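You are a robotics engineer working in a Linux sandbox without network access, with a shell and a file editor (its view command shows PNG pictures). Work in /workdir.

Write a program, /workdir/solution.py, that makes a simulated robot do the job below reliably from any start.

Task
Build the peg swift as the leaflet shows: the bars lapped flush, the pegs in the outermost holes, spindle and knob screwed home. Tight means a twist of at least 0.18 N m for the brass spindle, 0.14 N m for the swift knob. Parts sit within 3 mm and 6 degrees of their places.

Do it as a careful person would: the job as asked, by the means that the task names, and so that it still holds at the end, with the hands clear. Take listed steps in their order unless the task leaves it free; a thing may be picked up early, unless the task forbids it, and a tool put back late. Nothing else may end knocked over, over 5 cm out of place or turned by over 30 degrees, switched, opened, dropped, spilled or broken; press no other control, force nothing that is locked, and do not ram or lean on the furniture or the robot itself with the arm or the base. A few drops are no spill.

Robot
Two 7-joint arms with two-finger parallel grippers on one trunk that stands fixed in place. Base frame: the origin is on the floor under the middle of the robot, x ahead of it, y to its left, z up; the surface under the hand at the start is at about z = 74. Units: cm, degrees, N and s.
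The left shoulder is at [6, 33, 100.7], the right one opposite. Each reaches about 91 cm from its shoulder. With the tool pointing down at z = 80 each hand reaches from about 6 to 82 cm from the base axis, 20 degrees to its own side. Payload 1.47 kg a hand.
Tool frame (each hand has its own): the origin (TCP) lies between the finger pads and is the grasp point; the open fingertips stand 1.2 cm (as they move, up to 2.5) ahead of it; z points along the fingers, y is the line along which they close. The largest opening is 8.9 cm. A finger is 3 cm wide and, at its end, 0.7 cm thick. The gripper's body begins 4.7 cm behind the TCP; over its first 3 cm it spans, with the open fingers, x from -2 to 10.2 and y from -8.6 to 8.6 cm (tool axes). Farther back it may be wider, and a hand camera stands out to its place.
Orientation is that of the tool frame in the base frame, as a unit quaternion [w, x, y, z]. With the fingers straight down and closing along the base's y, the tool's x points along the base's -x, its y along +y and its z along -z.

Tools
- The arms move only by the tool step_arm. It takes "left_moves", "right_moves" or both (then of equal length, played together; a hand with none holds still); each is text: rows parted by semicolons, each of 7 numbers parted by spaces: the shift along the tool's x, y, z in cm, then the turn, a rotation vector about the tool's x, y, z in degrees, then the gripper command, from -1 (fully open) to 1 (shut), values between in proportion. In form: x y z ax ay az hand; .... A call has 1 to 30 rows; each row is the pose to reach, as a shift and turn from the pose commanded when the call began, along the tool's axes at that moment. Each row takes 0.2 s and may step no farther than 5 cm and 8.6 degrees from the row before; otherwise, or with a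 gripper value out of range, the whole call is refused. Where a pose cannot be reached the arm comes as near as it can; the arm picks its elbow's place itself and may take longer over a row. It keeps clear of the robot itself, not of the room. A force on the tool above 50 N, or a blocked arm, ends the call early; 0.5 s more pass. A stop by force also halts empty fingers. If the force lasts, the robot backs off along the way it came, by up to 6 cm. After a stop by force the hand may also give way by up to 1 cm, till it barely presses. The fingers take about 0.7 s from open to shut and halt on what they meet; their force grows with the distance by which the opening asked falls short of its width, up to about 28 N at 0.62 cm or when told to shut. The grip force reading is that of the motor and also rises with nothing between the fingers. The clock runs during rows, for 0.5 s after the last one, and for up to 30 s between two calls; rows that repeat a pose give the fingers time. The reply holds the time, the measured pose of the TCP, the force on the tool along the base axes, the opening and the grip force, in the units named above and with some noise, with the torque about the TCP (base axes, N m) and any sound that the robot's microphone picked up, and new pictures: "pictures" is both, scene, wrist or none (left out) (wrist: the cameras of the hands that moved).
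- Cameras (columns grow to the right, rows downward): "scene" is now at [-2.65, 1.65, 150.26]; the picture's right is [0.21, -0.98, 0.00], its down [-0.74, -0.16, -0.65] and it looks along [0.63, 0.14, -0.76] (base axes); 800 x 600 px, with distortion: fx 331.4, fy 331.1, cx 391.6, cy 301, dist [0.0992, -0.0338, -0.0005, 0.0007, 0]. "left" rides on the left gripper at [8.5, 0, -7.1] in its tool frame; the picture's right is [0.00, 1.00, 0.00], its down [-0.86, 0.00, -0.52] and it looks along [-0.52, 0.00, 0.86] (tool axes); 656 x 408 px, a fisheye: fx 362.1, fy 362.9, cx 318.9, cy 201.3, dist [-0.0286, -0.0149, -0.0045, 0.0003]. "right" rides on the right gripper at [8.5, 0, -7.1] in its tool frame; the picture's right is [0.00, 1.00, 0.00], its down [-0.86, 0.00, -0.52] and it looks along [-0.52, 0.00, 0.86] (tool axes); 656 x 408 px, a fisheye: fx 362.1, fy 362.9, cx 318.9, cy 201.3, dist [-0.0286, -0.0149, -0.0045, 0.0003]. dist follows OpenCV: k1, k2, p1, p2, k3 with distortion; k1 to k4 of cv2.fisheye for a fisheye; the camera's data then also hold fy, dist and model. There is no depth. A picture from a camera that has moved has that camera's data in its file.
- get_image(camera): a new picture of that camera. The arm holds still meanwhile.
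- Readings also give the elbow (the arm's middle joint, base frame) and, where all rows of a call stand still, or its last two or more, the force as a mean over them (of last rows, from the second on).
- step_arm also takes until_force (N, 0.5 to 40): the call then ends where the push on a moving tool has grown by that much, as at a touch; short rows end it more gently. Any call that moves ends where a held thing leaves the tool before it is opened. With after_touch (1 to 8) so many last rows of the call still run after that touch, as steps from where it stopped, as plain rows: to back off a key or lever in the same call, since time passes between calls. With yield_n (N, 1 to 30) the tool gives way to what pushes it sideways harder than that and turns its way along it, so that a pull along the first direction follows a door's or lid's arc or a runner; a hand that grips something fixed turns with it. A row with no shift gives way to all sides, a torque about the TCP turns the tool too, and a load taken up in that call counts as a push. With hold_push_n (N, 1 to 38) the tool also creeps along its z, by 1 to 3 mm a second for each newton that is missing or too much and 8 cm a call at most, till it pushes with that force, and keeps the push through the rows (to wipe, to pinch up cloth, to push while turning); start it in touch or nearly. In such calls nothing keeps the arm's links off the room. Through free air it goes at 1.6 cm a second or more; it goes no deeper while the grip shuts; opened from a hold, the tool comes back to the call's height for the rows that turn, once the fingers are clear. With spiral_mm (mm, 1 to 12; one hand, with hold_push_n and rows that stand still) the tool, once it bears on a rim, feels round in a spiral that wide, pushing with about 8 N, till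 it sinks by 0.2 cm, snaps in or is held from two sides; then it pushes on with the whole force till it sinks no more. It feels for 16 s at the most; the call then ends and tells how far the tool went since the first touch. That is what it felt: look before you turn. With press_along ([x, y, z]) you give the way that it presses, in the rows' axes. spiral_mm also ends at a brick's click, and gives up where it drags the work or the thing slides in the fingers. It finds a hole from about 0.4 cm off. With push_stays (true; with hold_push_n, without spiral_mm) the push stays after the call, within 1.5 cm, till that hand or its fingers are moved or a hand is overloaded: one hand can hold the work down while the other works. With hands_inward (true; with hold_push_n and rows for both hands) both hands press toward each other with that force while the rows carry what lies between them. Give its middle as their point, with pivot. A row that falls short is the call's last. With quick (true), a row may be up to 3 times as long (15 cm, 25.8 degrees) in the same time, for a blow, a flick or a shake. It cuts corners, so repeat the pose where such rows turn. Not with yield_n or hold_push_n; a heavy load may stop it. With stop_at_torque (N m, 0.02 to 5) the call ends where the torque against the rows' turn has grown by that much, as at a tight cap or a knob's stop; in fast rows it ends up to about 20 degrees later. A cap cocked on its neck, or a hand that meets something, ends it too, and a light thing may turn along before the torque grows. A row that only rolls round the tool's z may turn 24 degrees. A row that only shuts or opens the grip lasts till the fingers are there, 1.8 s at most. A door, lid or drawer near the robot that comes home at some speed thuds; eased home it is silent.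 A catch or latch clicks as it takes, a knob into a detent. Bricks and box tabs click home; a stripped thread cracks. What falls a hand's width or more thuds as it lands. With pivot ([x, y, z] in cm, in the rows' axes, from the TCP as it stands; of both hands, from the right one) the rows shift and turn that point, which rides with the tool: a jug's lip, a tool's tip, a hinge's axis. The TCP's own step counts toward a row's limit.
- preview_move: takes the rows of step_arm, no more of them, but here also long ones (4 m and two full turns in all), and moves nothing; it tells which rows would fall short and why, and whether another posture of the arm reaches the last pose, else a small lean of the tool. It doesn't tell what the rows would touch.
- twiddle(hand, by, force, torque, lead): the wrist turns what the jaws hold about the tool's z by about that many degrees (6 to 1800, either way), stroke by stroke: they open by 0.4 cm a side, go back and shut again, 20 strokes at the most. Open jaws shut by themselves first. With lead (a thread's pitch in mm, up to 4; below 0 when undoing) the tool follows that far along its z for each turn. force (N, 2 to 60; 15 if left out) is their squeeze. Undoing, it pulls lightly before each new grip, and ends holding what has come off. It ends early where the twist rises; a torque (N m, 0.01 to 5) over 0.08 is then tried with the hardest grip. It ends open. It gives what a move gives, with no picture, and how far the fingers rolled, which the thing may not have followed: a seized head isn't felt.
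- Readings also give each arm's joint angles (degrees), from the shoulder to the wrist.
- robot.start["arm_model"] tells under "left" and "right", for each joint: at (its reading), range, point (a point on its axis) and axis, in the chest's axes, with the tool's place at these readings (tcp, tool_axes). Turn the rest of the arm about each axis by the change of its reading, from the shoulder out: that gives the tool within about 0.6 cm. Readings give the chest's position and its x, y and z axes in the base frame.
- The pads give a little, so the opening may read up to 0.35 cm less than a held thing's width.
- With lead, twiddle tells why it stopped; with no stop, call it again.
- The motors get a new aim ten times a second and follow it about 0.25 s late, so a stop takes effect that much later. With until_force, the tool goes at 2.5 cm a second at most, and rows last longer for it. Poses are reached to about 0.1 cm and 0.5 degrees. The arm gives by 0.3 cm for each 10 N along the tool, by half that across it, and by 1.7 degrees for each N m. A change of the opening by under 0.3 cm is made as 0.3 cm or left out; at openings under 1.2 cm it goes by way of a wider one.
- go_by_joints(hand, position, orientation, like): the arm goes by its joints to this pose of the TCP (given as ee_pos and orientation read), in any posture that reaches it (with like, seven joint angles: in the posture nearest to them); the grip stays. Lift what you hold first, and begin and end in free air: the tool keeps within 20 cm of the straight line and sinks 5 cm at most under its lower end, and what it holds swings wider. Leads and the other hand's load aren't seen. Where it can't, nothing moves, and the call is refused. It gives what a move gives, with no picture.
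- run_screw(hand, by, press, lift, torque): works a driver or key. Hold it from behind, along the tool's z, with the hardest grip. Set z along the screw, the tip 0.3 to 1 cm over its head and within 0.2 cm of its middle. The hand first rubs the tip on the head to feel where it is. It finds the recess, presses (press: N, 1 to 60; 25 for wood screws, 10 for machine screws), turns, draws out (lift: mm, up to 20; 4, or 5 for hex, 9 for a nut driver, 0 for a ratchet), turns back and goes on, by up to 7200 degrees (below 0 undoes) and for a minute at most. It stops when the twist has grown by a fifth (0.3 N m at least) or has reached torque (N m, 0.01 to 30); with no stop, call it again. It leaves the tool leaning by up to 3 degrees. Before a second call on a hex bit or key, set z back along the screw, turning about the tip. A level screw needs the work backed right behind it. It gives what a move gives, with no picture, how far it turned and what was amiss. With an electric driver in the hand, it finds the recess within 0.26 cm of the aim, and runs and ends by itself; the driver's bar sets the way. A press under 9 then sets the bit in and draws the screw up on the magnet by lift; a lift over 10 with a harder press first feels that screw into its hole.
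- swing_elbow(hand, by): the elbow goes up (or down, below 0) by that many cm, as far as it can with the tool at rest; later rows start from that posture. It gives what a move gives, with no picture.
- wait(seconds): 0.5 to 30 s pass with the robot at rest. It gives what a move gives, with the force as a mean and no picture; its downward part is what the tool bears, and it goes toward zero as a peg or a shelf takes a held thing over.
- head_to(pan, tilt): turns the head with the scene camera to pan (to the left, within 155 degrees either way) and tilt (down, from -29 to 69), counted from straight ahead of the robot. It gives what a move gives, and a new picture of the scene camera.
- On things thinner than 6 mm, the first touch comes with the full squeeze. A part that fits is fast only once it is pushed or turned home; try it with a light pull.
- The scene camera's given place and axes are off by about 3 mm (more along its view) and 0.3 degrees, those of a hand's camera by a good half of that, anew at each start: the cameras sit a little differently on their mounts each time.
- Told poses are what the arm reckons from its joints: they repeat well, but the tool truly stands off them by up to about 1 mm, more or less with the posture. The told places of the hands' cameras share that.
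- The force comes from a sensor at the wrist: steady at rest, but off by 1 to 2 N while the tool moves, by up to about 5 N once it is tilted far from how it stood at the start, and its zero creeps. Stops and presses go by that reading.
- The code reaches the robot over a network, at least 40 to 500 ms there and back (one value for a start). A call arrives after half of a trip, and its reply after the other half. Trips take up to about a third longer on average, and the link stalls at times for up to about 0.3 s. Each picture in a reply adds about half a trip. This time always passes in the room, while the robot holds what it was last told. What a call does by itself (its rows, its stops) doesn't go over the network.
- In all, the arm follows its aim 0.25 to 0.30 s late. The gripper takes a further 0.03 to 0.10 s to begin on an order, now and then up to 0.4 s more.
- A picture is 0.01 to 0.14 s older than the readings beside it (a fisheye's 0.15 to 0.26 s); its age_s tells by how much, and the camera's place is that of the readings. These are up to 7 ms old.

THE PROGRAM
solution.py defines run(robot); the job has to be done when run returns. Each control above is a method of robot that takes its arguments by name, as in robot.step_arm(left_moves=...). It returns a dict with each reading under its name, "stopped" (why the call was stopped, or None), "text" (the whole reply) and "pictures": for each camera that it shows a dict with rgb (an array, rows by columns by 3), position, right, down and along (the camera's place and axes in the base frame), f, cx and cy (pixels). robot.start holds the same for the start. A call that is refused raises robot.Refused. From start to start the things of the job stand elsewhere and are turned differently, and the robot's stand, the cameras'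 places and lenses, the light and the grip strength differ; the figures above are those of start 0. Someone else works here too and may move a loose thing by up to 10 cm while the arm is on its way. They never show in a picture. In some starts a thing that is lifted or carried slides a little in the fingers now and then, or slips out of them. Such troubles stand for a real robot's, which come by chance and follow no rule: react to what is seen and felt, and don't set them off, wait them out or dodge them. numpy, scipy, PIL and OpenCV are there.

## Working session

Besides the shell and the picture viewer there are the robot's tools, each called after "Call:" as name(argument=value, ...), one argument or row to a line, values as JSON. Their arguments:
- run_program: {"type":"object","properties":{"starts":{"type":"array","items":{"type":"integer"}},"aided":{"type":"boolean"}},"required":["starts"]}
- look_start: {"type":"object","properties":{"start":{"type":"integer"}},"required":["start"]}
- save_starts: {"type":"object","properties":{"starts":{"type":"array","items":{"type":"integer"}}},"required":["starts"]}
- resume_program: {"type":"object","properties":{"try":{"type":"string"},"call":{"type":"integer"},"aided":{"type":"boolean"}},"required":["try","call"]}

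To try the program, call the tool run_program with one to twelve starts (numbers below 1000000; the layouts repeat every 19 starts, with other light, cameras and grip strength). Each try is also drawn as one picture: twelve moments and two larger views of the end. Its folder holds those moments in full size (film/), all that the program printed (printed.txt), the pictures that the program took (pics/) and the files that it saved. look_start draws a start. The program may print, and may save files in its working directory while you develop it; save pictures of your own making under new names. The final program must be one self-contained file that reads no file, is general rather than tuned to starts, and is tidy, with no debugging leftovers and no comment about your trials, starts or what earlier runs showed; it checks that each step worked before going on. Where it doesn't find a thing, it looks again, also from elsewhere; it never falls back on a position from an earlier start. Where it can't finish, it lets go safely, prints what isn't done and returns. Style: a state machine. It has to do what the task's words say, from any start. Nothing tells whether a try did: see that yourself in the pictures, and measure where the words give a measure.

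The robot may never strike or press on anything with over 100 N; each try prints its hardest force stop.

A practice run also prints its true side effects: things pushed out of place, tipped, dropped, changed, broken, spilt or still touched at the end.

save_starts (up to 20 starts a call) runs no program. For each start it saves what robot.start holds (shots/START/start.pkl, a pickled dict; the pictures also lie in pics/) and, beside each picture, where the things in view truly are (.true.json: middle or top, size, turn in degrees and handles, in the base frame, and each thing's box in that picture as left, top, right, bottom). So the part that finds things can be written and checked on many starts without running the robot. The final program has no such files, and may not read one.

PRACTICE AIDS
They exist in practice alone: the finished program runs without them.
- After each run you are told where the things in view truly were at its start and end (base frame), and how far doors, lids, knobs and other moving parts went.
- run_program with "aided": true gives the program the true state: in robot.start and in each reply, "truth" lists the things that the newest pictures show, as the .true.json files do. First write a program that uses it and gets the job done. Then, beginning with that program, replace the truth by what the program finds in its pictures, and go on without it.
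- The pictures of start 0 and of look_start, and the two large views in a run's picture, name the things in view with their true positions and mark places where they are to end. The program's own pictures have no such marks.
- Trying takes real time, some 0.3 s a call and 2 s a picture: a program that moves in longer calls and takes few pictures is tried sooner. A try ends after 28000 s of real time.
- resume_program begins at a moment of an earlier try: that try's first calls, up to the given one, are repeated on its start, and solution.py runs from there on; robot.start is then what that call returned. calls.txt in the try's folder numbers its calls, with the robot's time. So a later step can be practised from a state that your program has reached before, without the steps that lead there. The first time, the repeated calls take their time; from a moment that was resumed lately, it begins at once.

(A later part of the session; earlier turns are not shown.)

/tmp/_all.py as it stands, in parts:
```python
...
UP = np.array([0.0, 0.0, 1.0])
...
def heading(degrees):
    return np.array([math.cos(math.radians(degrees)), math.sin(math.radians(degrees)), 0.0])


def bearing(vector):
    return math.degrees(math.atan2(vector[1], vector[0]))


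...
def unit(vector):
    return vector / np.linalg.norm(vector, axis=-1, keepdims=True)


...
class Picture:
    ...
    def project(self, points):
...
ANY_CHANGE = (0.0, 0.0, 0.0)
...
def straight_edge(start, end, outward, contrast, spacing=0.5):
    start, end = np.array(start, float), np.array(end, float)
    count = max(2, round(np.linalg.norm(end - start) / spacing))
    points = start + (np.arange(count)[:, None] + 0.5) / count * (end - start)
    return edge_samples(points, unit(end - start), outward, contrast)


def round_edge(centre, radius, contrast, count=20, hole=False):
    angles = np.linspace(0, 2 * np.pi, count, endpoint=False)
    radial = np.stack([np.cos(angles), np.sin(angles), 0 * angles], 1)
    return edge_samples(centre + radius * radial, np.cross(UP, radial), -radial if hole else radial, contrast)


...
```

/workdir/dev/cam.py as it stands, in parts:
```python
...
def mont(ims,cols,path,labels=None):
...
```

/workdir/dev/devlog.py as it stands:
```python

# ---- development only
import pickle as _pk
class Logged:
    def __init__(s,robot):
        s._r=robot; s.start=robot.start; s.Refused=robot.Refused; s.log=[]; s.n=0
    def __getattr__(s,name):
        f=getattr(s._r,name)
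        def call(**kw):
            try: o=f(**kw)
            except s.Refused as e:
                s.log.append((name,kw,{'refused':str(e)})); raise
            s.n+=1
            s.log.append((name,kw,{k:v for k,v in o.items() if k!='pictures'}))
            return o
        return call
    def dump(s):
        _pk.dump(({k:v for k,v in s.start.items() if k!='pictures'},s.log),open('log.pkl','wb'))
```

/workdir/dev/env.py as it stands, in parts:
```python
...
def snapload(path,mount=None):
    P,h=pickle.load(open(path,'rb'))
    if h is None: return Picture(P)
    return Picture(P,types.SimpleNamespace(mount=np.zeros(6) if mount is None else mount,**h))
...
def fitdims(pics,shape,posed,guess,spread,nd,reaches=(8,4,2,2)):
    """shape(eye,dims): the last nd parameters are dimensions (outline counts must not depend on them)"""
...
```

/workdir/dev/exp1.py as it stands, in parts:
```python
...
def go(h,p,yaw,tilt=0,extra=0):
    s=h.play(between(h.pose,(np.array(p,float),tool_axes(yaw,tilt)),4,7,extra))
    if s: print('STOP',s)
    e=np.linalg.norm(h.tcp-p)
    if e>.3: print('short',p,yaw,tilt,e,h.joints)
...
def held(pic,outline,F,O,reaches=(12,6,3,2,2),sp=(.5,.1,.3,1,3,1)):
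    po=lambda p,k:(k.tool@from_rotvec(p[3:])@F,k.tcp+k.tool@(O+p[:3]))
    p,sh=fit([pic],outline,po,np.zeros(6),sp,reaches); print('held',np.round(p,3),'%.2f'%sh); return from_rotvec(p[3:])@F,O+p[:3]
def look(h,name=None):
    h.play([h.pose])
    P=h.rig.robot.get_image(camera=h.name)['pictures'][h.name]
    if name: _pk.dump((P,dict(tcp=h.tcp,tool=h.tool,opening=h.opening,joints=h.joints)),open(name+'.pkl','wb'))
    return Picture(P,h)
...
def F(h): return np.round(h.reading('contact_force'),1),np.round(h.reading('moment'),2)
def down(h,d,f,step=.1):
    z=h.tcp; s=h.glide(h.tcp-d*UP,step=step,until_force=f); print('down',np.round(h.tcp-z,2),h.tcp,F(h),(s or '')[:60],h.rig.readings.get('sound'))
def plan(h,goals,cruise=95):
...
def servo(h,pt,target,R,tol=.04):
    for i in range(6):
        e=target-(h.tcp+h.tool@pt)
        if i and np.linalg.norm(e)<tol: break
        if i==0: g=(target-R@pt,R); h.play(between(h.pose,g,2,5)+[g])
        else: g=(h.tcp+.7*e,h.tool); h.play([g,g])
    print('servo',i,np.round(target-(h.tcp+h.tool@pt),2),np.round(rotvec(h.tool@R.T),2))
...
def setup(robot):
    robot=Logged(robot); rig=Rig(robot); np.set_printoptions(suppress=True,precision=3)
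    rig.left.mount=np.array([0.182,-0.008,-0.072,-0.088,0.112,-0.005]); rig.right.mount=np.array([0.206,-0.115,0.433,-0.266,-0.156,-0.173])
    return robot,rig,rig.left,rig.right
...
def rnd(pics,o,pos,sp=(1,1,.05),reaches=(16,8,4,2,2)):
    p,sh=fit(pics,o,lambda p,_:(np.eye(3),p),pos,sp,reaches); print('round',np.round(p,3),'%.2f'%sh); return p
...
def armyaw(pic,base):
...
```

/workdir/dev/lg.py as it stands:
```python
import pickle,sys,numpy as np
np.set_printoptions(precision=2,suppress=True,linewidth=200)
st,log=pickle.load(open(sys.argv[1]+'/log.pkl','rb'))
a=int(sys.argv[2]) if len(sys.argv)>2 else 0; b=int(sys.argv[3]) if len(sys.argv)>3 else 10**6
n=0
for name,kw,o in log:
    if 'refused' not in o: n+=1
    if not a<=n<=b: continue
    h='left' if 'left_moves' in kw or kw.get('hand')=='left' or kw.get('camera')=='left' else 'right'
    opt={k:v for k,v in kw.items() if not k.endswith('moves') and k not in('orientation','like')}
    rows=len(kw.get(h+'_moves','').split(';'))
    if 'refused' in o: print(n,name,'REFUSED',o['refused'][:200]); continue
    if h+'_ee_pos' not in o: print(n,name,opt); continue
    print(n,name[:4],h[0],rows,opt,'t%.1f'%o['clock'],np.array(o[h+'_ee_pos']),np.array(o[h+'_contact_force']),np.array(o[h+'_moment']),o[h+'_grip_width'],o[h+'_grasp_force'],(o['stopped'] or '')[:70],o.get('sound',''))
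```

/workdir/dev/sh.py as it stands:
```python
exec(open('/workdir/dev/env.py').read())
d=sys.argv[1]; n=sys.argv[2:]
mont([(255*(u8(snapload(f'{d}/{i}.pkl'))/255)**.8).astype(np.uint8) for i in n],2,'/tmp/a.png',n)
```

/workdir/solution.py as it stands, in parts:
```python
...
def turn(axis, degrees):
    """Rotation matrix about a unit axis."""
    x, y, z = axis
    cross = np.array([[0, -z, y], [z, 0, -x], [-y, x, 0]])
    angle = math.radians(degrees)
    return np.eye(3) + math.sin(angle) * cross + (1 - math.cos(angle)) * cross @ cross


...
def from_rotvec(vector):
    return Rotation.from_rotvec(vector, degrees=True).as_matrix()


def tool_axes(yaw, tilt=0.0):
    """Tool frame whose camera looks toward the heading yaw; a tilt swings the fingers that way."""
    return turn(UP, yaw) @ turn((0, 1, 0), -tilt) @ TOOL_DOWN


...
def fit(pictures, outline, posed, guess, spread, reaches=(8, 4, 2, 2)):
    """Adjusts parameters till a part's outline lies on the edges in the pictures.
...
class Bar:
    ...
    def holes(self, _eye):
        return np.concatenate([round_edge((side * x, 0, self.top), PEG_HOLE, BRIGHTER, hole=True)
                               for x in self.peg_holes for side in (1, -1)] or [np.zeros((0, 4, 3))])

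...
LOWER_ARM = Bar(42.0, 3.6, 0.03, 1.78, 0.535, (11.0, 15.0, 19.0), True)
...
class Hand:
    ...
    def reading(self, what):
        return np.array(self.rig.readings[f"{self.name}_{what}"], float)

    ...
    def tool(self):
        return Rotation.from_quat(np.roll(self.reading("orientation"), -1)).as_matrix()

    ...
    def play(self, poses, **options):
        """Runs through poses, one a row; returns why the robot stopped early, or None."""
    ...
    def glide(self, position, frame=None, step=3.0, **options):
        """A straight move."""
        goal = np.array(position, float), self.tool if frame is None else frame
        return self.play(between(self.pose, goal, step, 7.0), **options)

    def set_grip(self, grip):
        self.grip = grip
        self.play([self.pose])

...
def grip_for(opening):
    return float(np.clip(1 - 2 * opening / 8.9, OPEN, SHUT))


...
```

```bash
cd /workdir; cat runs/014_start8/printed.txt | cut -c1-220; wc -l runs/01[3-5]_start8/calls.txt; python dev/lg.py runs/015_start8 | wc -l; python dev/lg.py runs/014_start8 | cut -c1-200; tail -25 runs/014_start8/solution.py
```

```text
roll -200 got 159.7 [60.72  5.65 79.4 ] (array([-0.3, -0.2,  0.2]), array([ 0.05, -0.04, -0.01])) 4.52   285
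servo 5 [-0.02 -0.06  0.04] [-0.13  0.22 -0.09]
(array([ 0.1, -0.6, -0.8]), array([0.03, 0.04, 0.  ]))
roll 200 got -160.0 [60.77  5.89 79.17] (array([-5.1, -3.2, 10.4]), array([-0.01,  0.01,  0.07])) 2.99   304
roll 3 got 3.0 [60.77  5.9  79.17] (array([-5. , -2.7, 12.3]), array([-0.04,  0.06,  0.05])) 2.96   306
roll 3 got 2.9 [60.78  5.89 79.16] (array([-5.3, -2.9, 12.6]), array([-0.09,  0.03,  0.05])) 2.96   308
roll 3 got 3.2 [60.79  5.91 79.16] (array([-4.4, -3.1, 12.7]), array([0.01, 0.05, 0.06])) 2.96   309
roll 3 got 3.1 [60.8   5.91 79.15] (array([-4.4, -3. , 12.5]), array([0.03, 0.12, 0.01])) 2.96   311
roll 3 got 2.8 [60.81  5.92 79.14] (array([-4.5, -3.2, 12.4]), array([0.04, 0.08, 0.05])) 2.96   313
roll 3 got 2.6 [60.82  5.92 79.14] (array([-3.6, -2.8, 10.7]), array([0.02, 0.08, 0.07])) 2.96   314
roll 3 got 3.2 [60.84  5.93 79.12] (array([-4.7, -2.8, 12.4]), array([-0.06, -0.01,  0.06])) 2.96   316
roll 3 got 3.4 [60.85  5.94 79.12] (array([-4.5, -2.9, 12.2]), array([0.03, 0.16, 0.08])) 2.96   318
roll 3 got 2.6 [60.85  5.94 79.11] (array([-2. , -1.9, 11.3]), array([0.  , 0.06, 0.05])) 2.96   320
roll 3 got 3.4 [60.86  5.94 79.11] (array([-2.3, -2.3, 12.5]), array([-0.02,  0.11,  0.02])) 2.96   322
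roll 3 got 2.8 [60.86  5.95 79.1 ] (array([-2.8, -2.1, 12.2]), array([0.02, 0.1 , 0.08])) 2.96   323
roll 3 got 2.7 [60.88  5.96 79.09] (array([-3.1, -2. , 13. ]), array([-0.02,  0.  ,  0.1 ])) 2.96   325
roll 3 got 3.4 [60.87  5.92 79.07] (array([-3.4, -2.6, 13. ]), array([-0.03,  0.03,  0.02])) 2.96   327
roll 3 got 3.1 [60.88  5.93 79.04] (array([-2.7, -1.7, 12.5]), array([-0.09,  0.  ,  0.07])) 2.92   328
roll 3 got 2.7 [60.9   5.97 79.  ] (array([-1.4, -0.2, 11.2]), array([-0.08,  0.08,  0.09])) 2.92   330
roll 3 got 2.9 [60.91  5.96 78.96] (array([-1.8, -1. , 12.5]), array([-0.01,  0.09,  0.16])) 2.89   332
roll 3 got 3.0 [60.92  5.96 78.95] (array([-1.3, -0.8, 11.1]), array([-0.04,  0.  ,  0.21])) 2.89   334
roll 3 got 3.0 [60.93  5.96 78.91] (array([-2.4, -0.4, 12.7]), array([-0.09, -0.02,  0.28])) 2.92   335
roll 3 got 2.8 [60.94  5.95 78.9 ] (array([-0.4, -1.2, 11.8]), array([ 0.02, -0.04,  0.33])) 2.92   337
roll 3 got 2.9 [60.94  5.93 78.86] (array([-0.2, -0.3, 11.8]), array([-0.03, -0.09,  0.38])) 2.92   339
roll 3 got 3.0 [60.95  5.96 78.82] (array([-0.1, -0.4, 11.2]), array([ 0.01, -0.06,  0.27])) 2.96   341
roll 3 got 3.0 [60.96  5.95 78.78] (array([-0.1, -0.2, 11.2]), array([-0.05, -0.06,  0.34])) 2.96   342
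roll 3 got 3.3 [60.97  5.96 78.75] (array([-0.5, -1.5, 12.2]), array([-0.04,  0.02,  0.21])) 2.99   344
roll 3 got 3.1 [60.98  5.96 78.69] (array([ 1.1, -0.5, 11. ]), array([-0.05,  0.  ,  0.24])) 2.99   346
clock: 346.0
left_ee_pos: [26.11, 56.0, 100.01]
left_orientation: [0.0, 0.906, -0.423, -0.003]
left_contact_force: [0.2, 0.5, -0.1]
left_mean force: [0.08, 0.41, -0.06]
left_moment: [-0.08, 0.03, 0.0]
left_grip_width: 8.87
left_grasp_force: 0.0
left_joint angles: [-46.9, -33.9, -1.4, 142.0, -1.1, 72.0, -97.7]
left_elbow: [-2.29, 24.3, 127.91]
right_ee_pos: [60.98, 5.96, 78.69]
right_orientation: [0.004, -0.199, 0.98, 0.002]
right_contact_force: [1.1, -0.5, 11.0]
right_mean force: [1.0, -0.37, 11.27]
right_moment: [-0.05, 0.0, 0.24]
right_grip_width: 2.99
right_grasp_force: 22.0
right_joint angles: [57.0, 58.3, -36.4, 68.0, 34.3, 63.6, 176.3]
right_elbow: [23.42, -11.89, 112.51]
right joints allow a turn about the tool's z of: [0.0, -360.0]
chest position: [-0.01, 0.0, 100.7]
chest axes: [[1.0, 0.0, 0.0002], [0.0, 1.0, 0.0], [-0.0002, 0.0, 1.0]]
head pan, tilt: [10.4, 51.1]
lying [60.851  5.914 73.924  2.814] 0.90
spindle [0.087 0.022 3.63 ] 0.62
  132 runs/013_start8/calls.txt
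  164 runs/014_start8/calls.txt
  264 runs/015_start8/calls.txt
  560 total
101
1 step r 10 {} t285.1 [60.72  5.65 79.4 ] [-0.3 -0.2  0.2] [ 0.05 -0.04 -0.01] 4.52 0.1  
2 step r 2 {} t286.3 [60.66  5.71 79.42] [-0.3 -0.1  0.2] [ 0.04 -0.05  0.  ] 4.52 0.0  
3 step r 2 {} t287.4 [60.67  5.7  79.3 ] [ 0.1 -0.3  0.1] [0.06 0.03 0.  ] 4.52 0.1  
4 step r 2 {} t288.6 [60.67  5.7  79.31] [ 0.  -0.2  0. ] [0.05 0.01 0.01] 4.52 0.0  
5 step r 2 {} t289.8 [60.68  5.6  79.41] [-0.4 -0.2 -0.1] [ 0.04 -0.05  0.  ] 4.52 0.0  
6 step r 2 {} t291.0 [60.68  5.72 79.29] [0.  0.1 0. ] [0. 0. 0.] 4.52 0.0  
7 step r 2 {} t292.1 [60.68  5.72 79.3 ] [-0.1  0.   0. ] [ 0.01 -0.02  0.  ] 4.52 0.1  
8 step r 1 {} t294.2 [60.62  5.62 79.32] [ 0.1 -0.6 -0.8] [0.03 0.04 0.  ] 2.99 21.6  
9 step r 25 {'hold_push_n': 10, 'stop_at_torque': 0.08} t304.0 [60.77  5.89 79.17] [-5.1 -3.2 10.4] [-0.01  0.01  0.07] 2.99 21.8  
10 step r 5 {'hold_push_n': 12} t305.7 [60.77  5.9  79.17] [-5.  -2.7 12.3] [-0.04  0.06  0.05] 2.96 22.1  
11 step r 5 {'hold_push_n': 12} t307.5 [60.78  5.89 79.16] [-5.3 -2.9 12.6] [-0.09  0.03  0.05] 2.96 22.1  
12 step r 5 {'hold_push_n': 12} t309.2 [60.79  5.91 79.16] [-4.4 -3.1 12.7] [0.01 0.05 0.06] 2.96 22.0  
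13 step r 5 {'hold_push_n': 12} t311.0 [60.8   5.91 79.15] [-4.4 -3.  12.5] [0.03 0.12 0.01] 2.96 21.9  
14 step r 5 {'hold_push_n': 12} t312.8 [60.81  5.92 79.14] [-4.5 -3.2 12.4] [0.04 0.08 0.05] 2.96 21.9  
15 step r 5 {'hold_push_n': 12} t314.5 [60.82  5.92 79.14] [-3.6 -2.8 10.7] [0.02 0.08 0.07] 2.96 22.4  
16 step r 5 {'hold_push_n': 12} t316.3 [60.84  5.93 79.12] [-4.7 -2.8 12.4] [-0.06 -0.01  0.06] 2.96 21.5  
17 step r 5 {'hold_push_n': 12} t318.0 [60.85  5.94 79.12] [-4.5 -2.9 12.2] [0.03 0.16 0.08] 2.96 21.8  
18 step r 5 {'hold_push_n': 12} t319.8 [60.85  5.94 79.11] [-2.  -1.9 11.3] [0.   0.06 0.05] 2.96 21.3  
19 step r 5 {'hold_push_n': 12} t321.5 [60.86  5.94 79.11] [-2.3 -2.3 12.5] [-0.02  0.11  0.02] 2.96 22.1  
20 step r 5 {'hold_push_n': 12} t323.2 [60.86  5.95 79.1 ] [-2.8 -2.1 12.2] [0.02 0.1  0.08] 2.96 21.9  
21 step r 5 {'hold_push_n': 12} t325.0 [60.88  5.96 79.09] [-3.1 -2.  13. ] [-0.02  0.    0.1 ] 2.96 21.8  
22 step r 5 {'hold_push_n': 12} t326.7 [60.87  5.92 79.07] [-3.4 -2.6 13. ] [-0.03  0.03  0.02] 2.96 21.3  
23 step r 5 {'hold_push_n': 12} t328.4 [60.88  5.93 79.04] [-2.7 -1.7 12.5] [-0.09  0.    0.07] 2.92 21.9  
24 step r 5 {'hold_push_n': 12} t330.2 [60.9   5.97 79.  ] [-1.4 -0.2 11.2] [-0.08  0.08  0.09] 2.92 21.9  
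25 step r 5 {'hold_push_n': 12} t331.9 [60.91  5.96 78.96] [-1.8 -1.  12.5] [-0.01  0.09  0.16] 2.89 21.3  
26 step r 5 {'hold_push_n': 12} t333.6 [60.92  5.96 78.95] [-1.3 -0.8 11.1] [-0.04  0.    0.21] 2.89 22.1  
27 step r 5 {'hold_push_n': 12} t335.4 [60.93  5.96 78.91] [-2.4 -0.4 12.7] [-0.09 -0.02  0.28] 2.92 21.6  
28 step r 5 {'hold_push_n': 12} t337.2 [60.94  5.95 78.9 ] [-0.4 -1.2 11.8] [ 0.02 -0.04  0.33] 2.92 21.7  
29 step r 5 {'hold_push_n': 12} t338.9 [60.94  5.93 78.86] [-0.2 -0.3 11.8] [-0.03 -0.09  0.38] 2.92 21.5  
30 step r 5 {'hold_push_n': 12} t340.6 [60.95  5.96 78.82] [-0.1 -0.4 11.2] [ 0.01 -0.06  0.27] 2.96 22.1  
31 step r 5 {'hold_push_n': 12} t342.4 [60.96  5.95 78.78] [-0.1 -0.2 11.2] [-0.05 -0.06  0.34] 2.96 21.5  
32 step r 5 {'hold_push_n': 12} t344.2 [60.97  5.96 78.75] [-0.5 -1.5 12.2] [-0.04  0.02  0.21] 2.99 21.9  
33 step r 5 {'hold_push_n': 12} t346.0 [60.98  5.96 78.69] [ 1.1 -0.5 11. ] [-0.05  0.    0.24] 2.99 22.0  
34 step r 1 {} t348.1 [60.97  5.96 78.7 ] [0.  0.2 0.3] [-0.01  0.    0.  ] 4.52 0.1  
35 step r 1 {} t349.2 [60.97  5.96 78.69] [0.  0.1 0.4] [0. 0. 0.] 4.52 0.1  
36 get_image {'camera': 'right'}
def tw(h,**kw):
    t=h.rig.readings['clock']; o=h.rig.call('twiddle',hand=h.name,**kw)
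    print('twiddle',kw,'%.1fs'%(o['clock']-t),h.tcp,'yaw %.0f'%(bearing(h.tool[:,1])-90),h.opening,{k:v for k,v in o.items() if not k.startswith(('left','right','chest','head','text','pict','clock'))})
    print([l for l in o['text'].split('\n') if not l.startswith(('left_','right_','chest','head','clock'))])
def sp_stand(eye): return round_edge((0,0,1.5),1.45,ANY_CHANGE,60)
def sp_z(pic,base,z):
    p,sh=fit([pic],sp_stand,lambda p,_:(np.eye(3),p),np.array(base)+z*UP,[.03,.03,.3],(8,4,2,2)); print('spindle',np.round(p-base,3),'%.2f'%sh)
def roll(h,deg,per,**kw):
    p,T=h.pose; n=max(1,int(abs(deg)/per)); y0=bearing(h.tool[:,1])
    s=h.play([(p,T@turn(UP,deg*(i+1)/n)) for i in range(n)]+[(p,T@turn(UP,deg))]*kw.pop('stay',0),**kw)
    print('roll',deg,'got %.1f'%wrap(y0-bearing(h.tool[:,1])),h.tcp,F(h),'%.2f'%h.opening,(s or '')[:90],h.rig.readings.pop('sound',''),'%.0f'%h.rig.readings['clock']); return s
def run(robot):
    robot,rig,L,R=setup(robot); R.grip=grip_for(4.5)
    try:
        base,byaw=[60.66,5.66,73.94],3.4
        roll(R,-200,20)
        servo(R,np.zeros(3),np.array(base)+5.4*UP,tool_axes(bearing(R.tool[:,1])-90))
        R.set_grip(1); print(F(R))
        roll(R,200,8,hold_push_n=10,stop_at_torque=.08)
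        for i in range(24):
            roll(R,3,1,hold_push_n=12,stay=2)
        print(rig.readings['text'])
        R.set_grip(grip_for(4.5))
        pic=look(R,'s8'); base,byaw=lying([pic],cross,base,byaw,(16,8,4,2,2)); sp_z(pic,base,3.7)
    finally: robot.dump()
```

```bash
cd /workdir; cat dev/src/*.py dev/devlog.py dev/exp1.py > solution.py; cat >> solution.py <<'EOF'
def run(robot):
    robot.get_image(camera='right'); robot.get_image(camera='scene')
EOF
```

```text
(no output)
```

Call:
resume_program(
  try="runs/015_start8",
  call=264,
)

```text
start 8: the program ran to its end; ended at 506 s after 2 calls; force stops 0; side effects: sw knob is still touched; picture: runs/020_start8/film.png
truly, at the start (base frame, cm): 
truly, at the end (base frame, cm): lower swift foot middle [60.7, 5.9, 75.1], turned -178.0 degrees; swift cross foot middle [60.7, 5.9, 75.1], turned -88.0 degrees; swift arm middle [60.8, 5.9, 81.1], turned -132.0 degrees; swift arm middle [60.8, 5.9, 81.1], turned -42.0 degrees; swift peg middle [69.0, -26.4, 80.0], turned -97.0 degrees; swift peg middle [75.9, -27.2, 80.0], turned -97.0 degrees; swift peg middle [68.3, -32.4, 80.0], turned -97.0 degrees; swift peg middle [75.2, -33.2, 80.0], turned -97.0 degrees; brass spindle middle [60.7, 5.9, 78.8], turned 172.0 degrees; swift knob middle [60.7, 5.9, 83.9], turned -133.0 degrees; leaflet middle [95.0, 9.2, 87.3], turned -75.0 degrees; peg block middle [72.4, -27.3, 75.2], turned -97.0 degrees
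```

Call:
resume_program(
  try="runs/014_start8",
  call=164,
)

```text
start 8: the program ran to its end; ended at 350 s after 2 calls; force stops 0; side effects: none; picture: runs/021_start8/film.png
truly, at the start (base frame, cm): 
truly, at the end (base frame, cm):
```

Call:
resume_program(
  try="runs/016_start8",
  call=271,
)

```text
start 8: the program ran to its end; ended at 518 s after 2 calls; force stops 0; side effects: sw knob is still touched; picture: runs/022_start8/film.png
truly, at the start (base frame, cm): 
truly, at the end (base frame, cm): lower swift foot middle [60.9, 5.9, 75.1], turned -178.0 degrees; swift cross foot middle [60.9, 5.9, 75.1], turned -89.0 degrees; swift arm middle [60.8, 5.8, 81.1], turned -74.0 degrees; swift arm middle [60.8, 5.8, 81.1], turned 16.0 degrees; swift peg middle [69.0, -26.4, 80.0], turned -97.0 degrees; swift peg middle [75.9, -27.2, 80.0], turned -97.0 degrees; swift peg middle [68.3, -32.4, 80.0], turned -97.0 degrees; swift peg middle [75.2, -33.2, 80.0], turned -97.0 degrees; swift knob middle [60.9, 5.8, 83.9], turned -73.0 degrees; leaflet middle [95.0, 9.2, 87.3], turned -75.0 degrees; peg block middle [72.4, -27.3, 75.2], turned -97.0 degrees
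```

```bash
cd /workdir; python dev/sh.py runs/019_start8 p0 p1 p3 s2; tail -3 runs/019_start8/calls.txt
```

```text
336 744.1 s step_arm
337 745.1 s step_arm
338 745.3 s get_image
```

View /tmp/a.png

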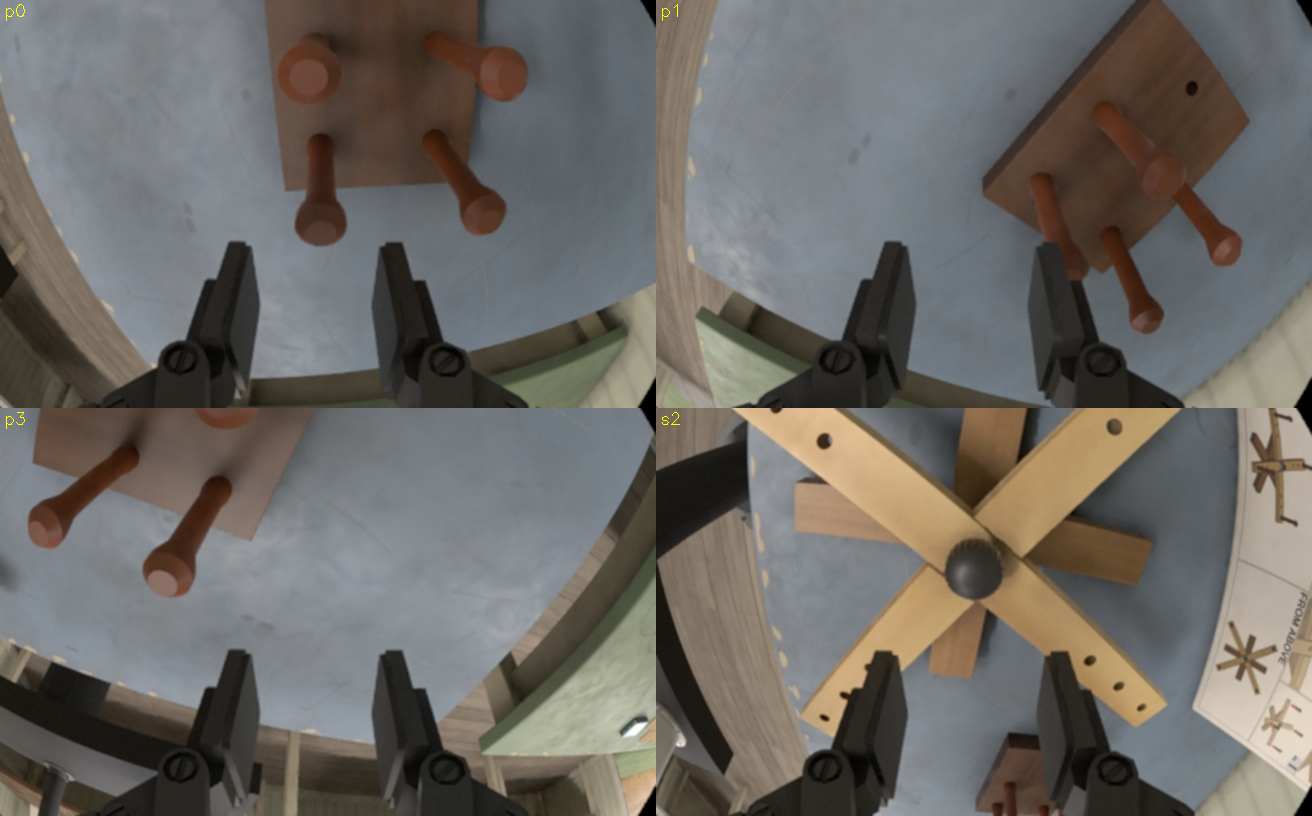

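```bash
cd /workdir; cat > /tmp/t.py <<'EOF'
exec(open('/workdir/dev/env.py').read())
mR=np.array([0.206,-0.115,0.433,-0.266,-0.156,-0.173])
pics=[snapload(f'runs/019_start8/p{i}.pkl',mR) for i in (0,1,3)]
pegs=np.array([(69.0,-26.4),(75.9,-27.2),(68.3,-32.4),(75.2,-33.2)])
ims=[]
for pic in pics:
    im=(255*(np.clip(pic.rgb,0,255)/255)**.7).astype(np.uint8)
    s=3; im=cv2.resize(im,None,fx=s,fy=s,interpolation=cv2.INTER_CUBIC)
    for p in pegs:
        for r,z in [(.75,2.25),(.6,3.25),(.6,8.25),(1.0,10.25),(.55,10.7)]:
            o=round_edge(np.array([p[0],p[1],73.93+z]),r,ANY_CHANGE,24)[:,0]
            for q in pic.project(o): cv2.circle(im,tuple(np.round(((q+.5)*s-.5)*16).astype(int).tolist()),12,(0,255,0),-1,cv2.LINE_AA,4)
    ims.append(im)
mont([ims[0][0:800,750:1650],ims[1][200:1050,1000:1900],ims[2][0:700,0:900]],2,'/tmp/a.png')
EOF
python /tmp/t.py
```

```text
(no output)
```

View /tmp/a.png

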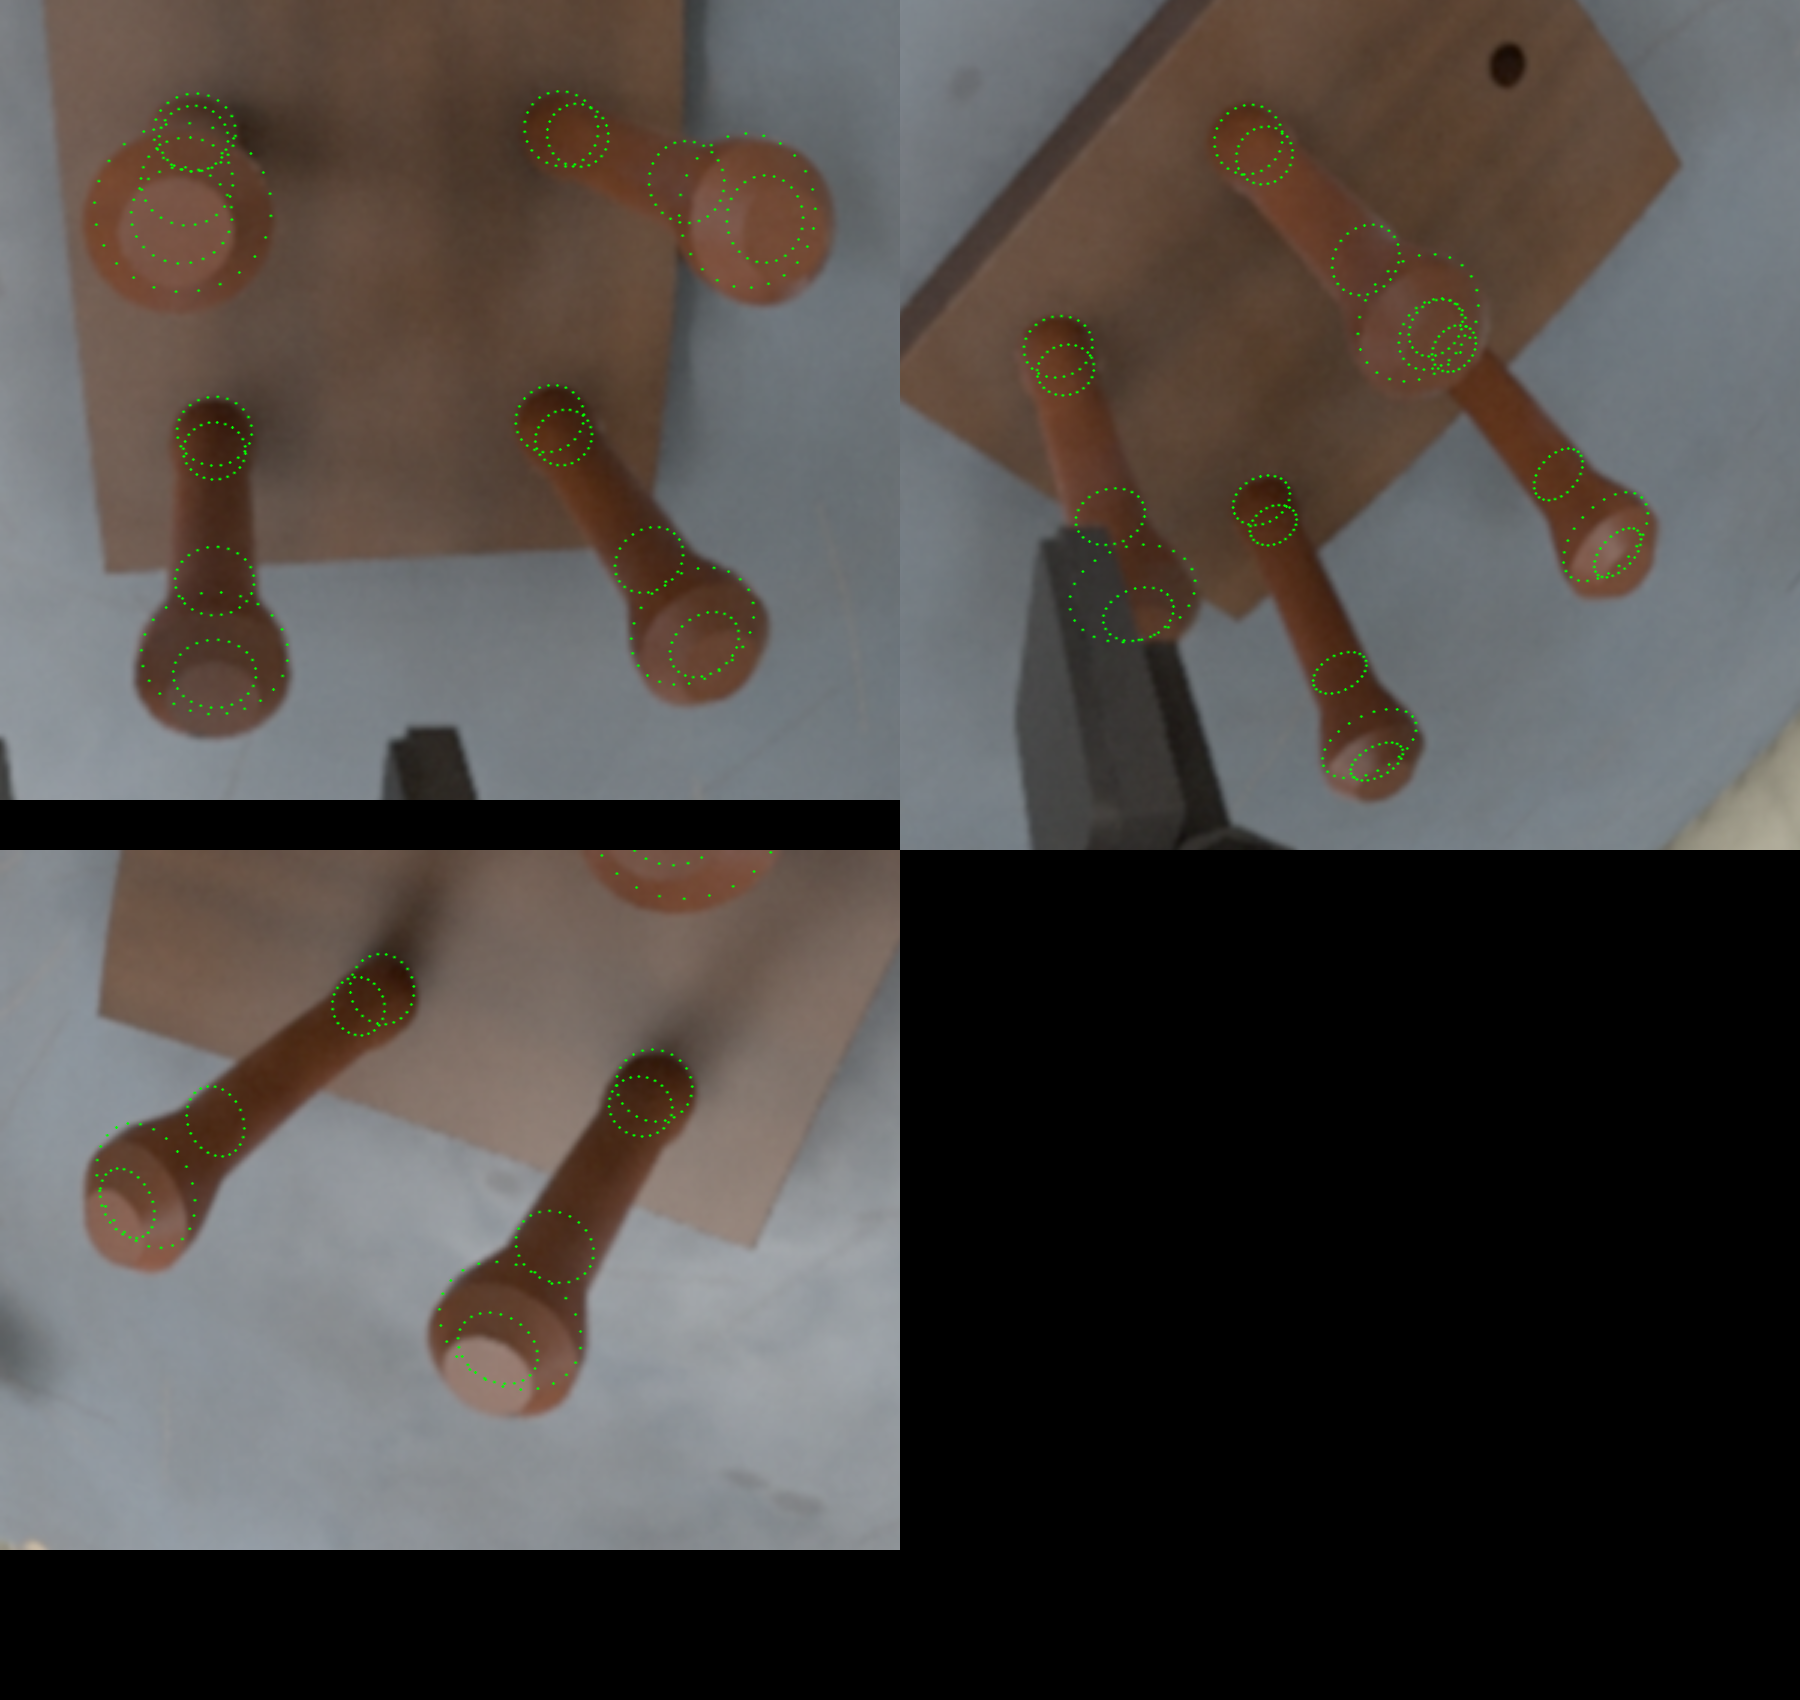

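```bash
cd /workdir; cat > /tmp/t.py <<'EOF'
exec(open('/workdir/dev/env.py').read())
mR=np.array([0.206,-0.115,0.433,-0.266,-0.156,-0.173])
pics=[snapload(f'runs/019_start8/p{i}.pkl',mR) for i in (0,1,3)]
pegs=np.array([(69.0,-26.4),(75.9,-27.2),(68.3,-32.4),(75.2,-33.2)])
REDDER=(.7,-.6,-.4)
def shape(eye,d):
    rf,rs,zn,rh,zh,rt,zt=d
    e=unit(eye*(1,1,0)); a=bearing(eye); out=[]
    D=math.hypot(eye[0],eye[1])
    for side in (1,-1):
        rad=heading(a+side*math.degrees(math.acos(min(.6/D,1))))
        o=straight_edge(.6*rad+1.6*UP,.6*rad+6*UP,rad,REDDER,.3); o[:,0]+=(rs-.6)*rad; out.append(o)
    r=round_edge(zh*UP,rh,REDDER,40); out.append(r[r[:,2]@e<-.05])
    r=round_edge(zt*UP,rt,ANY_CHANGE,24); out.append(r[r[:,2]@e>-.3])
    r=round_edge(0*UP,rf,REDDER,24); out.append(r[r[:,2]@e>.2])
    return np.concatenate(out)
for k,ps in ((2,[0,2]),(3,[0,1,2]),(1,[0,1]),(0,[0,1])):
    p,sh,m=fitdims([pics[i] for i in ps],shape,lambda p,_:(np.eye(3),p[:3]),[*pegs[k],76.2,.75,.6,7,1,8.5,.55,9],[.3,.3,.1,.1,.1,.1,.1,.3,.1,.3],7,(6,3,2,2))
    print(k,p,sh,m)
EOF
python /tmp/t.py
```

```text
2 [ 68.26 -32.45  76.27   0.79   0.68   7.     1.02   8.4    0.6    8.87] 0.9863945578231292 0.18814586494617402
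3 [ 75.21 -33.24  76.25   0.77   0.68   7.     1.05   8.39   0.6    8.91] 0.9516129032258065 0.15333521301705594
1 [ 75.87 -27.27  76.21   0.78   0.67   7.     1.02   8.47   0.59   8.95] 0.8709677419354839 0.2795926897819243
0 [ 68.94 -26.49  76.21   0.8    0.62   7.     1.09   8.16   0.6    8.9 ] 0.9702970297029703 0.1967992144514904
```

```bash
cd /workdir; cat >> dev/exp1.py <<'EOF'
REDDER=(.7,-.6,-.4)
def peg(eye):
    e=unit(eye*(1,1,0)); a=bearing(eye); out=[]; D=math.hypot(eye[0],eye[1])
    if D>2.5:
        for side in (1,-1):
            rad=heading(a+side*math.degrees(math.acos(min(.66/D,1))))
            out.append(straight_edge(.66*rad+1.6*UP,.66*rad+6*UP,rad,REDDER,.3))
        r=round_edge(0*UP,.78,REDDER,24); out.append(r[r[:,2]@e>.2])
    r=round_edge(8.42*UP,1.03,REDDER,40); out.append(r[r[:,2]@e<-.05])
    r=round_edge(8.92*UP,.6,ANY_CHANGE,24); out.append(r[r[:,2]@e>-.3])
    return np.concatenate(out)
EOF
cat dev/src/*.py dev/devlog.py dev/exp1.py > solution.py; cat >> solution.py <<'EOF'
def run(robot):
    robot,rig,L,R=setup(robot); R.grip=grip_for(4)
    try:
        base=np.array([60.9,5.8,73.93]); pg=np.array([68.3,-32.4,76.22])
        T=tool_axes(-97)
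        plan(R,[(pg+13*UP,T)],92)
        pg=rnd([look(R,'p0')],peg,pg,(.3,.3,.05),(6,3,2,2))
        servo(R,np.zeros(3),pg+8.4*UP,T,.08); look(R,'p1'); R.set_grip(1); print(R.opening,F(R))
        Fh,Oh=R.tool.T,R.tool.T@(pg-R.tcp)
        for i in range(5):
            z=R.tcp; s=R.play([(R.tcp+.1*(k+1)*UP,T) for k in range(4)]+[(R.tcp+.4*UP,T)]*2,until_force=6); print(R.tcp-z,F(R),s)
        look(R,'p2')
        R.glide(R.tcp+10*UP); look(R,'p3')
        hole=base+19*heading(-126)+7.98*UP
        T=tool_axes(-126)
        plan(R,[(hole+4*UP-T@Oh+4*heading(-36),T)],96)
        pic=look(R,'p4'); y=armyaw(pic,base)
        held(pic,peg,Fh,Oh,(6,3,2,2),(.1,.1,.1,1,1,.1))
        p,sh=fit([pic],lambda e:LOWER_ARM.holes(e),lambda p,_:(turn(UP,p[3]),p[:3]),[*(base+6.2*UP),y],[.2,.2,.05,2],(4,2,2)); print(p,sh)
        hole=p[:3]-19*heading(p[3])+1.78*UP
        servo(R,Oh,hole+1.9*UP,T); look(R,'p5')
        down(R,1.2,2,.05); print(R.tcp+R.tool@Oh-hole); look(R,'p6')
    finally: robot.dump()
EOF
```

```text
(no output)
```

Call:
resume_program(
  try="runs/019_start8",
  call=338,
)

```text
start 8: the program ran to its end; ended at 788 s after 31 calls; force stops 0; side effects: sw peg3 is still touched; picture: runs/023_start8/film.png
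truly, at the start (base frame, cm): 
truly, at the end (base frame, cm): lower swift foot middle [60.9, 5.8, 75.1], turned 176.0 degrees; swift cross foot middle [60.9, 5.8, 75.1], turned -93.0 degrees; swift arm middle [60.9, 5.8, 81.1], turned -126.0 degrees; swift arm middle [60.9, 5.8, 81.1], turned -36.0 degrees; swift peg middle [68.9, -26.4, 80.0], turned -97.0 degrees; swift peg middle [75.9, -27.2, 80.0], turned -97.0 degrees; swift peg middle [49.7, -9.6, 86.4], turned -126.0 degrees; swift peg middle [75.2, -33.2, 80.0], turned -97.0 degrees; brass spindle middle [60.9, 5.8, 78.8], turned 163.0 degrees; swift knob middle [60.9, 5.8, 83.2], turned 116.0 degrees; peg block middle [72.4, -27.3, 75.2], turned -97.0 degrees
plan [ 68.3  -32.4   89.22] yaw -97 0 [ -2.  34.   4.  83.  -3.  64. -81.] [ -3.   33.6   4.7  82.8  -2.8  63.4 -80.6] None
round [ 68.25  -32.438  76.206] 0.99
servo 1 [-0.01 -0.01  0.02] [0.25 0.07 0.27]
2.04 (array([-0.4,  0.2, -0.1]), array([ 0.  , -0.04,  0.  ]))
[-0.03 -0.02  0.4 ] (array([-0.6,  0. , -0.1]), array([ 0.01, -0.09, -0.01])) None
[-0.04  0.    0.42] (array([-0.8,  0.4, -0.2]), array([-0.05, -0.12, -0.02])) None
[0.02 0.02 0.36] (array([-0.7,  0.2, -0.1]), array([-0.02, -0.1 , -0.01])) None
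[0.01 0.   0.41] (array([-0.8,  0. ,  0.3]), array([ 0.01, -0.11,  0.  ])) None
[-0.01  0.    0.43] (array([-0.8,  0.1, -0.4]), array([ 0.01, -0.1 , -0.01])) None
plan [ 52.983 -11.915  94.314] yaw -126 0 [ 15.  10.  10. 109.  -2.  61. -28.] [ 14.    9.7  10.8 109.2  -1.9  61.  -28.4] None
arms [ 0.03 -0.03  6.2  53.82] 1.00
held [ 0.152  0.001 -0.239  0.177 -1.182 -0.   ] 0.81
[60.933  5.769 80.13  53.828] 0.9833333333333333
servo 5 [-0.01  0.06 -0.01] [ 0.21 -0.15  0.  ]
down [-0.05 -0.01 -1.19] [49.67 -9.65 91.03] (array([-0.5, -0.2,  0.5]), array([ 0.04, -0.05, -0.01]))  None
[-0.041 -0.058  0.716]
```

```bash
cd /workdir; python dev/sh.py runs/023_start8 p1 p2 p3 p4 p5 p6; tail -1 runs/023_start8/calls.txt
```

```text
369 787.6 s get_image
```

View /tmp/a.png

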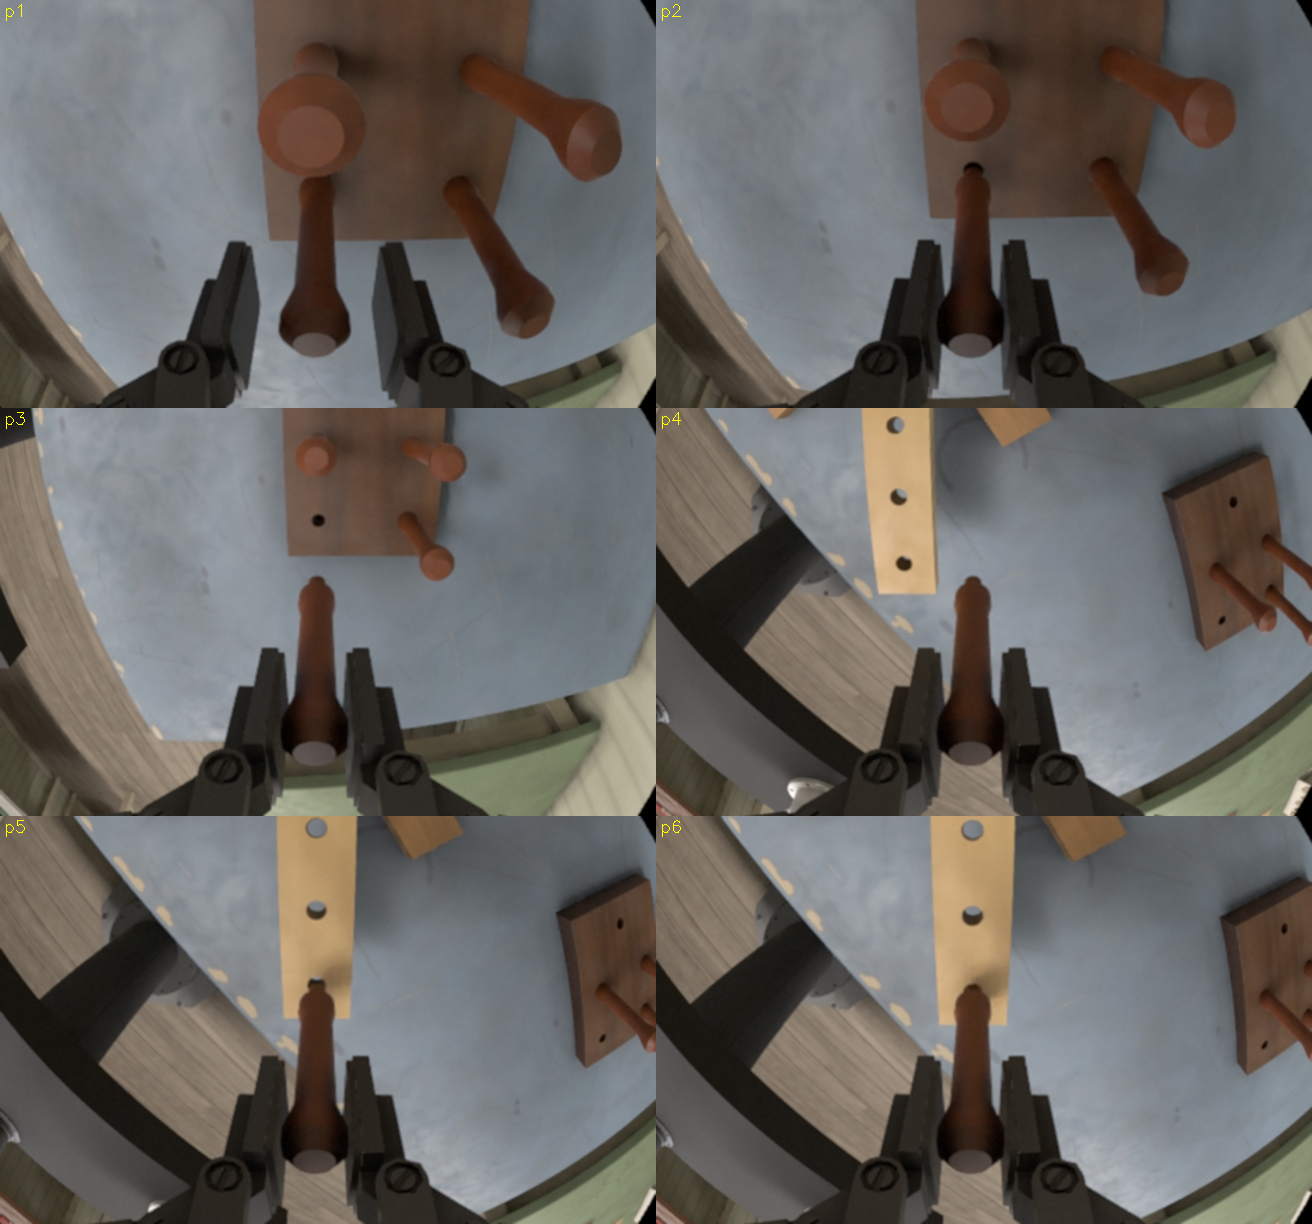

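```bash
cd /workdir; cat dev/src/*.py dev/devlog.py dev/exp1.py > solution.py; cat >> solution.py <<'EOF'
def run(robot):
    robot,rig,L,R=setup(robot); R.grip=1
    try:
        base=np.array([60.9,5.8,73.93]); T=R.tool
        for i in range(8):
            z=R.tcp; s=R.play([(R.tcp-.05*(k+1)*UP,T) for k in range(3)]+[(R.tcp-.15*UP,T)]*3); print(R.tcp,F(R),R.reading('mean force'),s,rig.readings.get('sound'))
            if R.reading('mean force')[2]>3.5: break
        pic=look(R,'q0'); armyaw(pic,base)
        R.set_grip(grip_for(4)); pic=look(R,'q1'); armyaw(pic,base)
        R.glide(R.tcp+5*UP); pic=look(R,'q2'); y=armyaw(pic,base)
        pg=base+19*heading(y-180)+7.98*UP; print(pg)
        p,sh=fit([pic],peg,lambda p,_:(from_rotvec([p[3],p[4],0]),p[:3]),[*pg,0,0],[.1,.1,.3,2,2],(6,3,2,2)); print(p,sh)
        R.grip=grip_for(4.8)
        a=y-180; c=base+11*heading(a)
        plan(R,[(c+21*UP,tool_axes(a)),],96); go(R,c+9.1*UP,a); look(R,'q3')
        poses=[(base+11*heading(a-d)+9.1*UP,tool_axes(a-d)) for d in np.arange(3,60.1,3)]
        print(R.play(poses),R.joints,F(R)); pic=look(R,'q4'); armyaw(pic,base)
        R.glide(R.tcp+12*UP); pic=look(R,'q5'); armyaw(pic,base)
    finally: robot.dump()
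EOF
```

```text
(no output)
```

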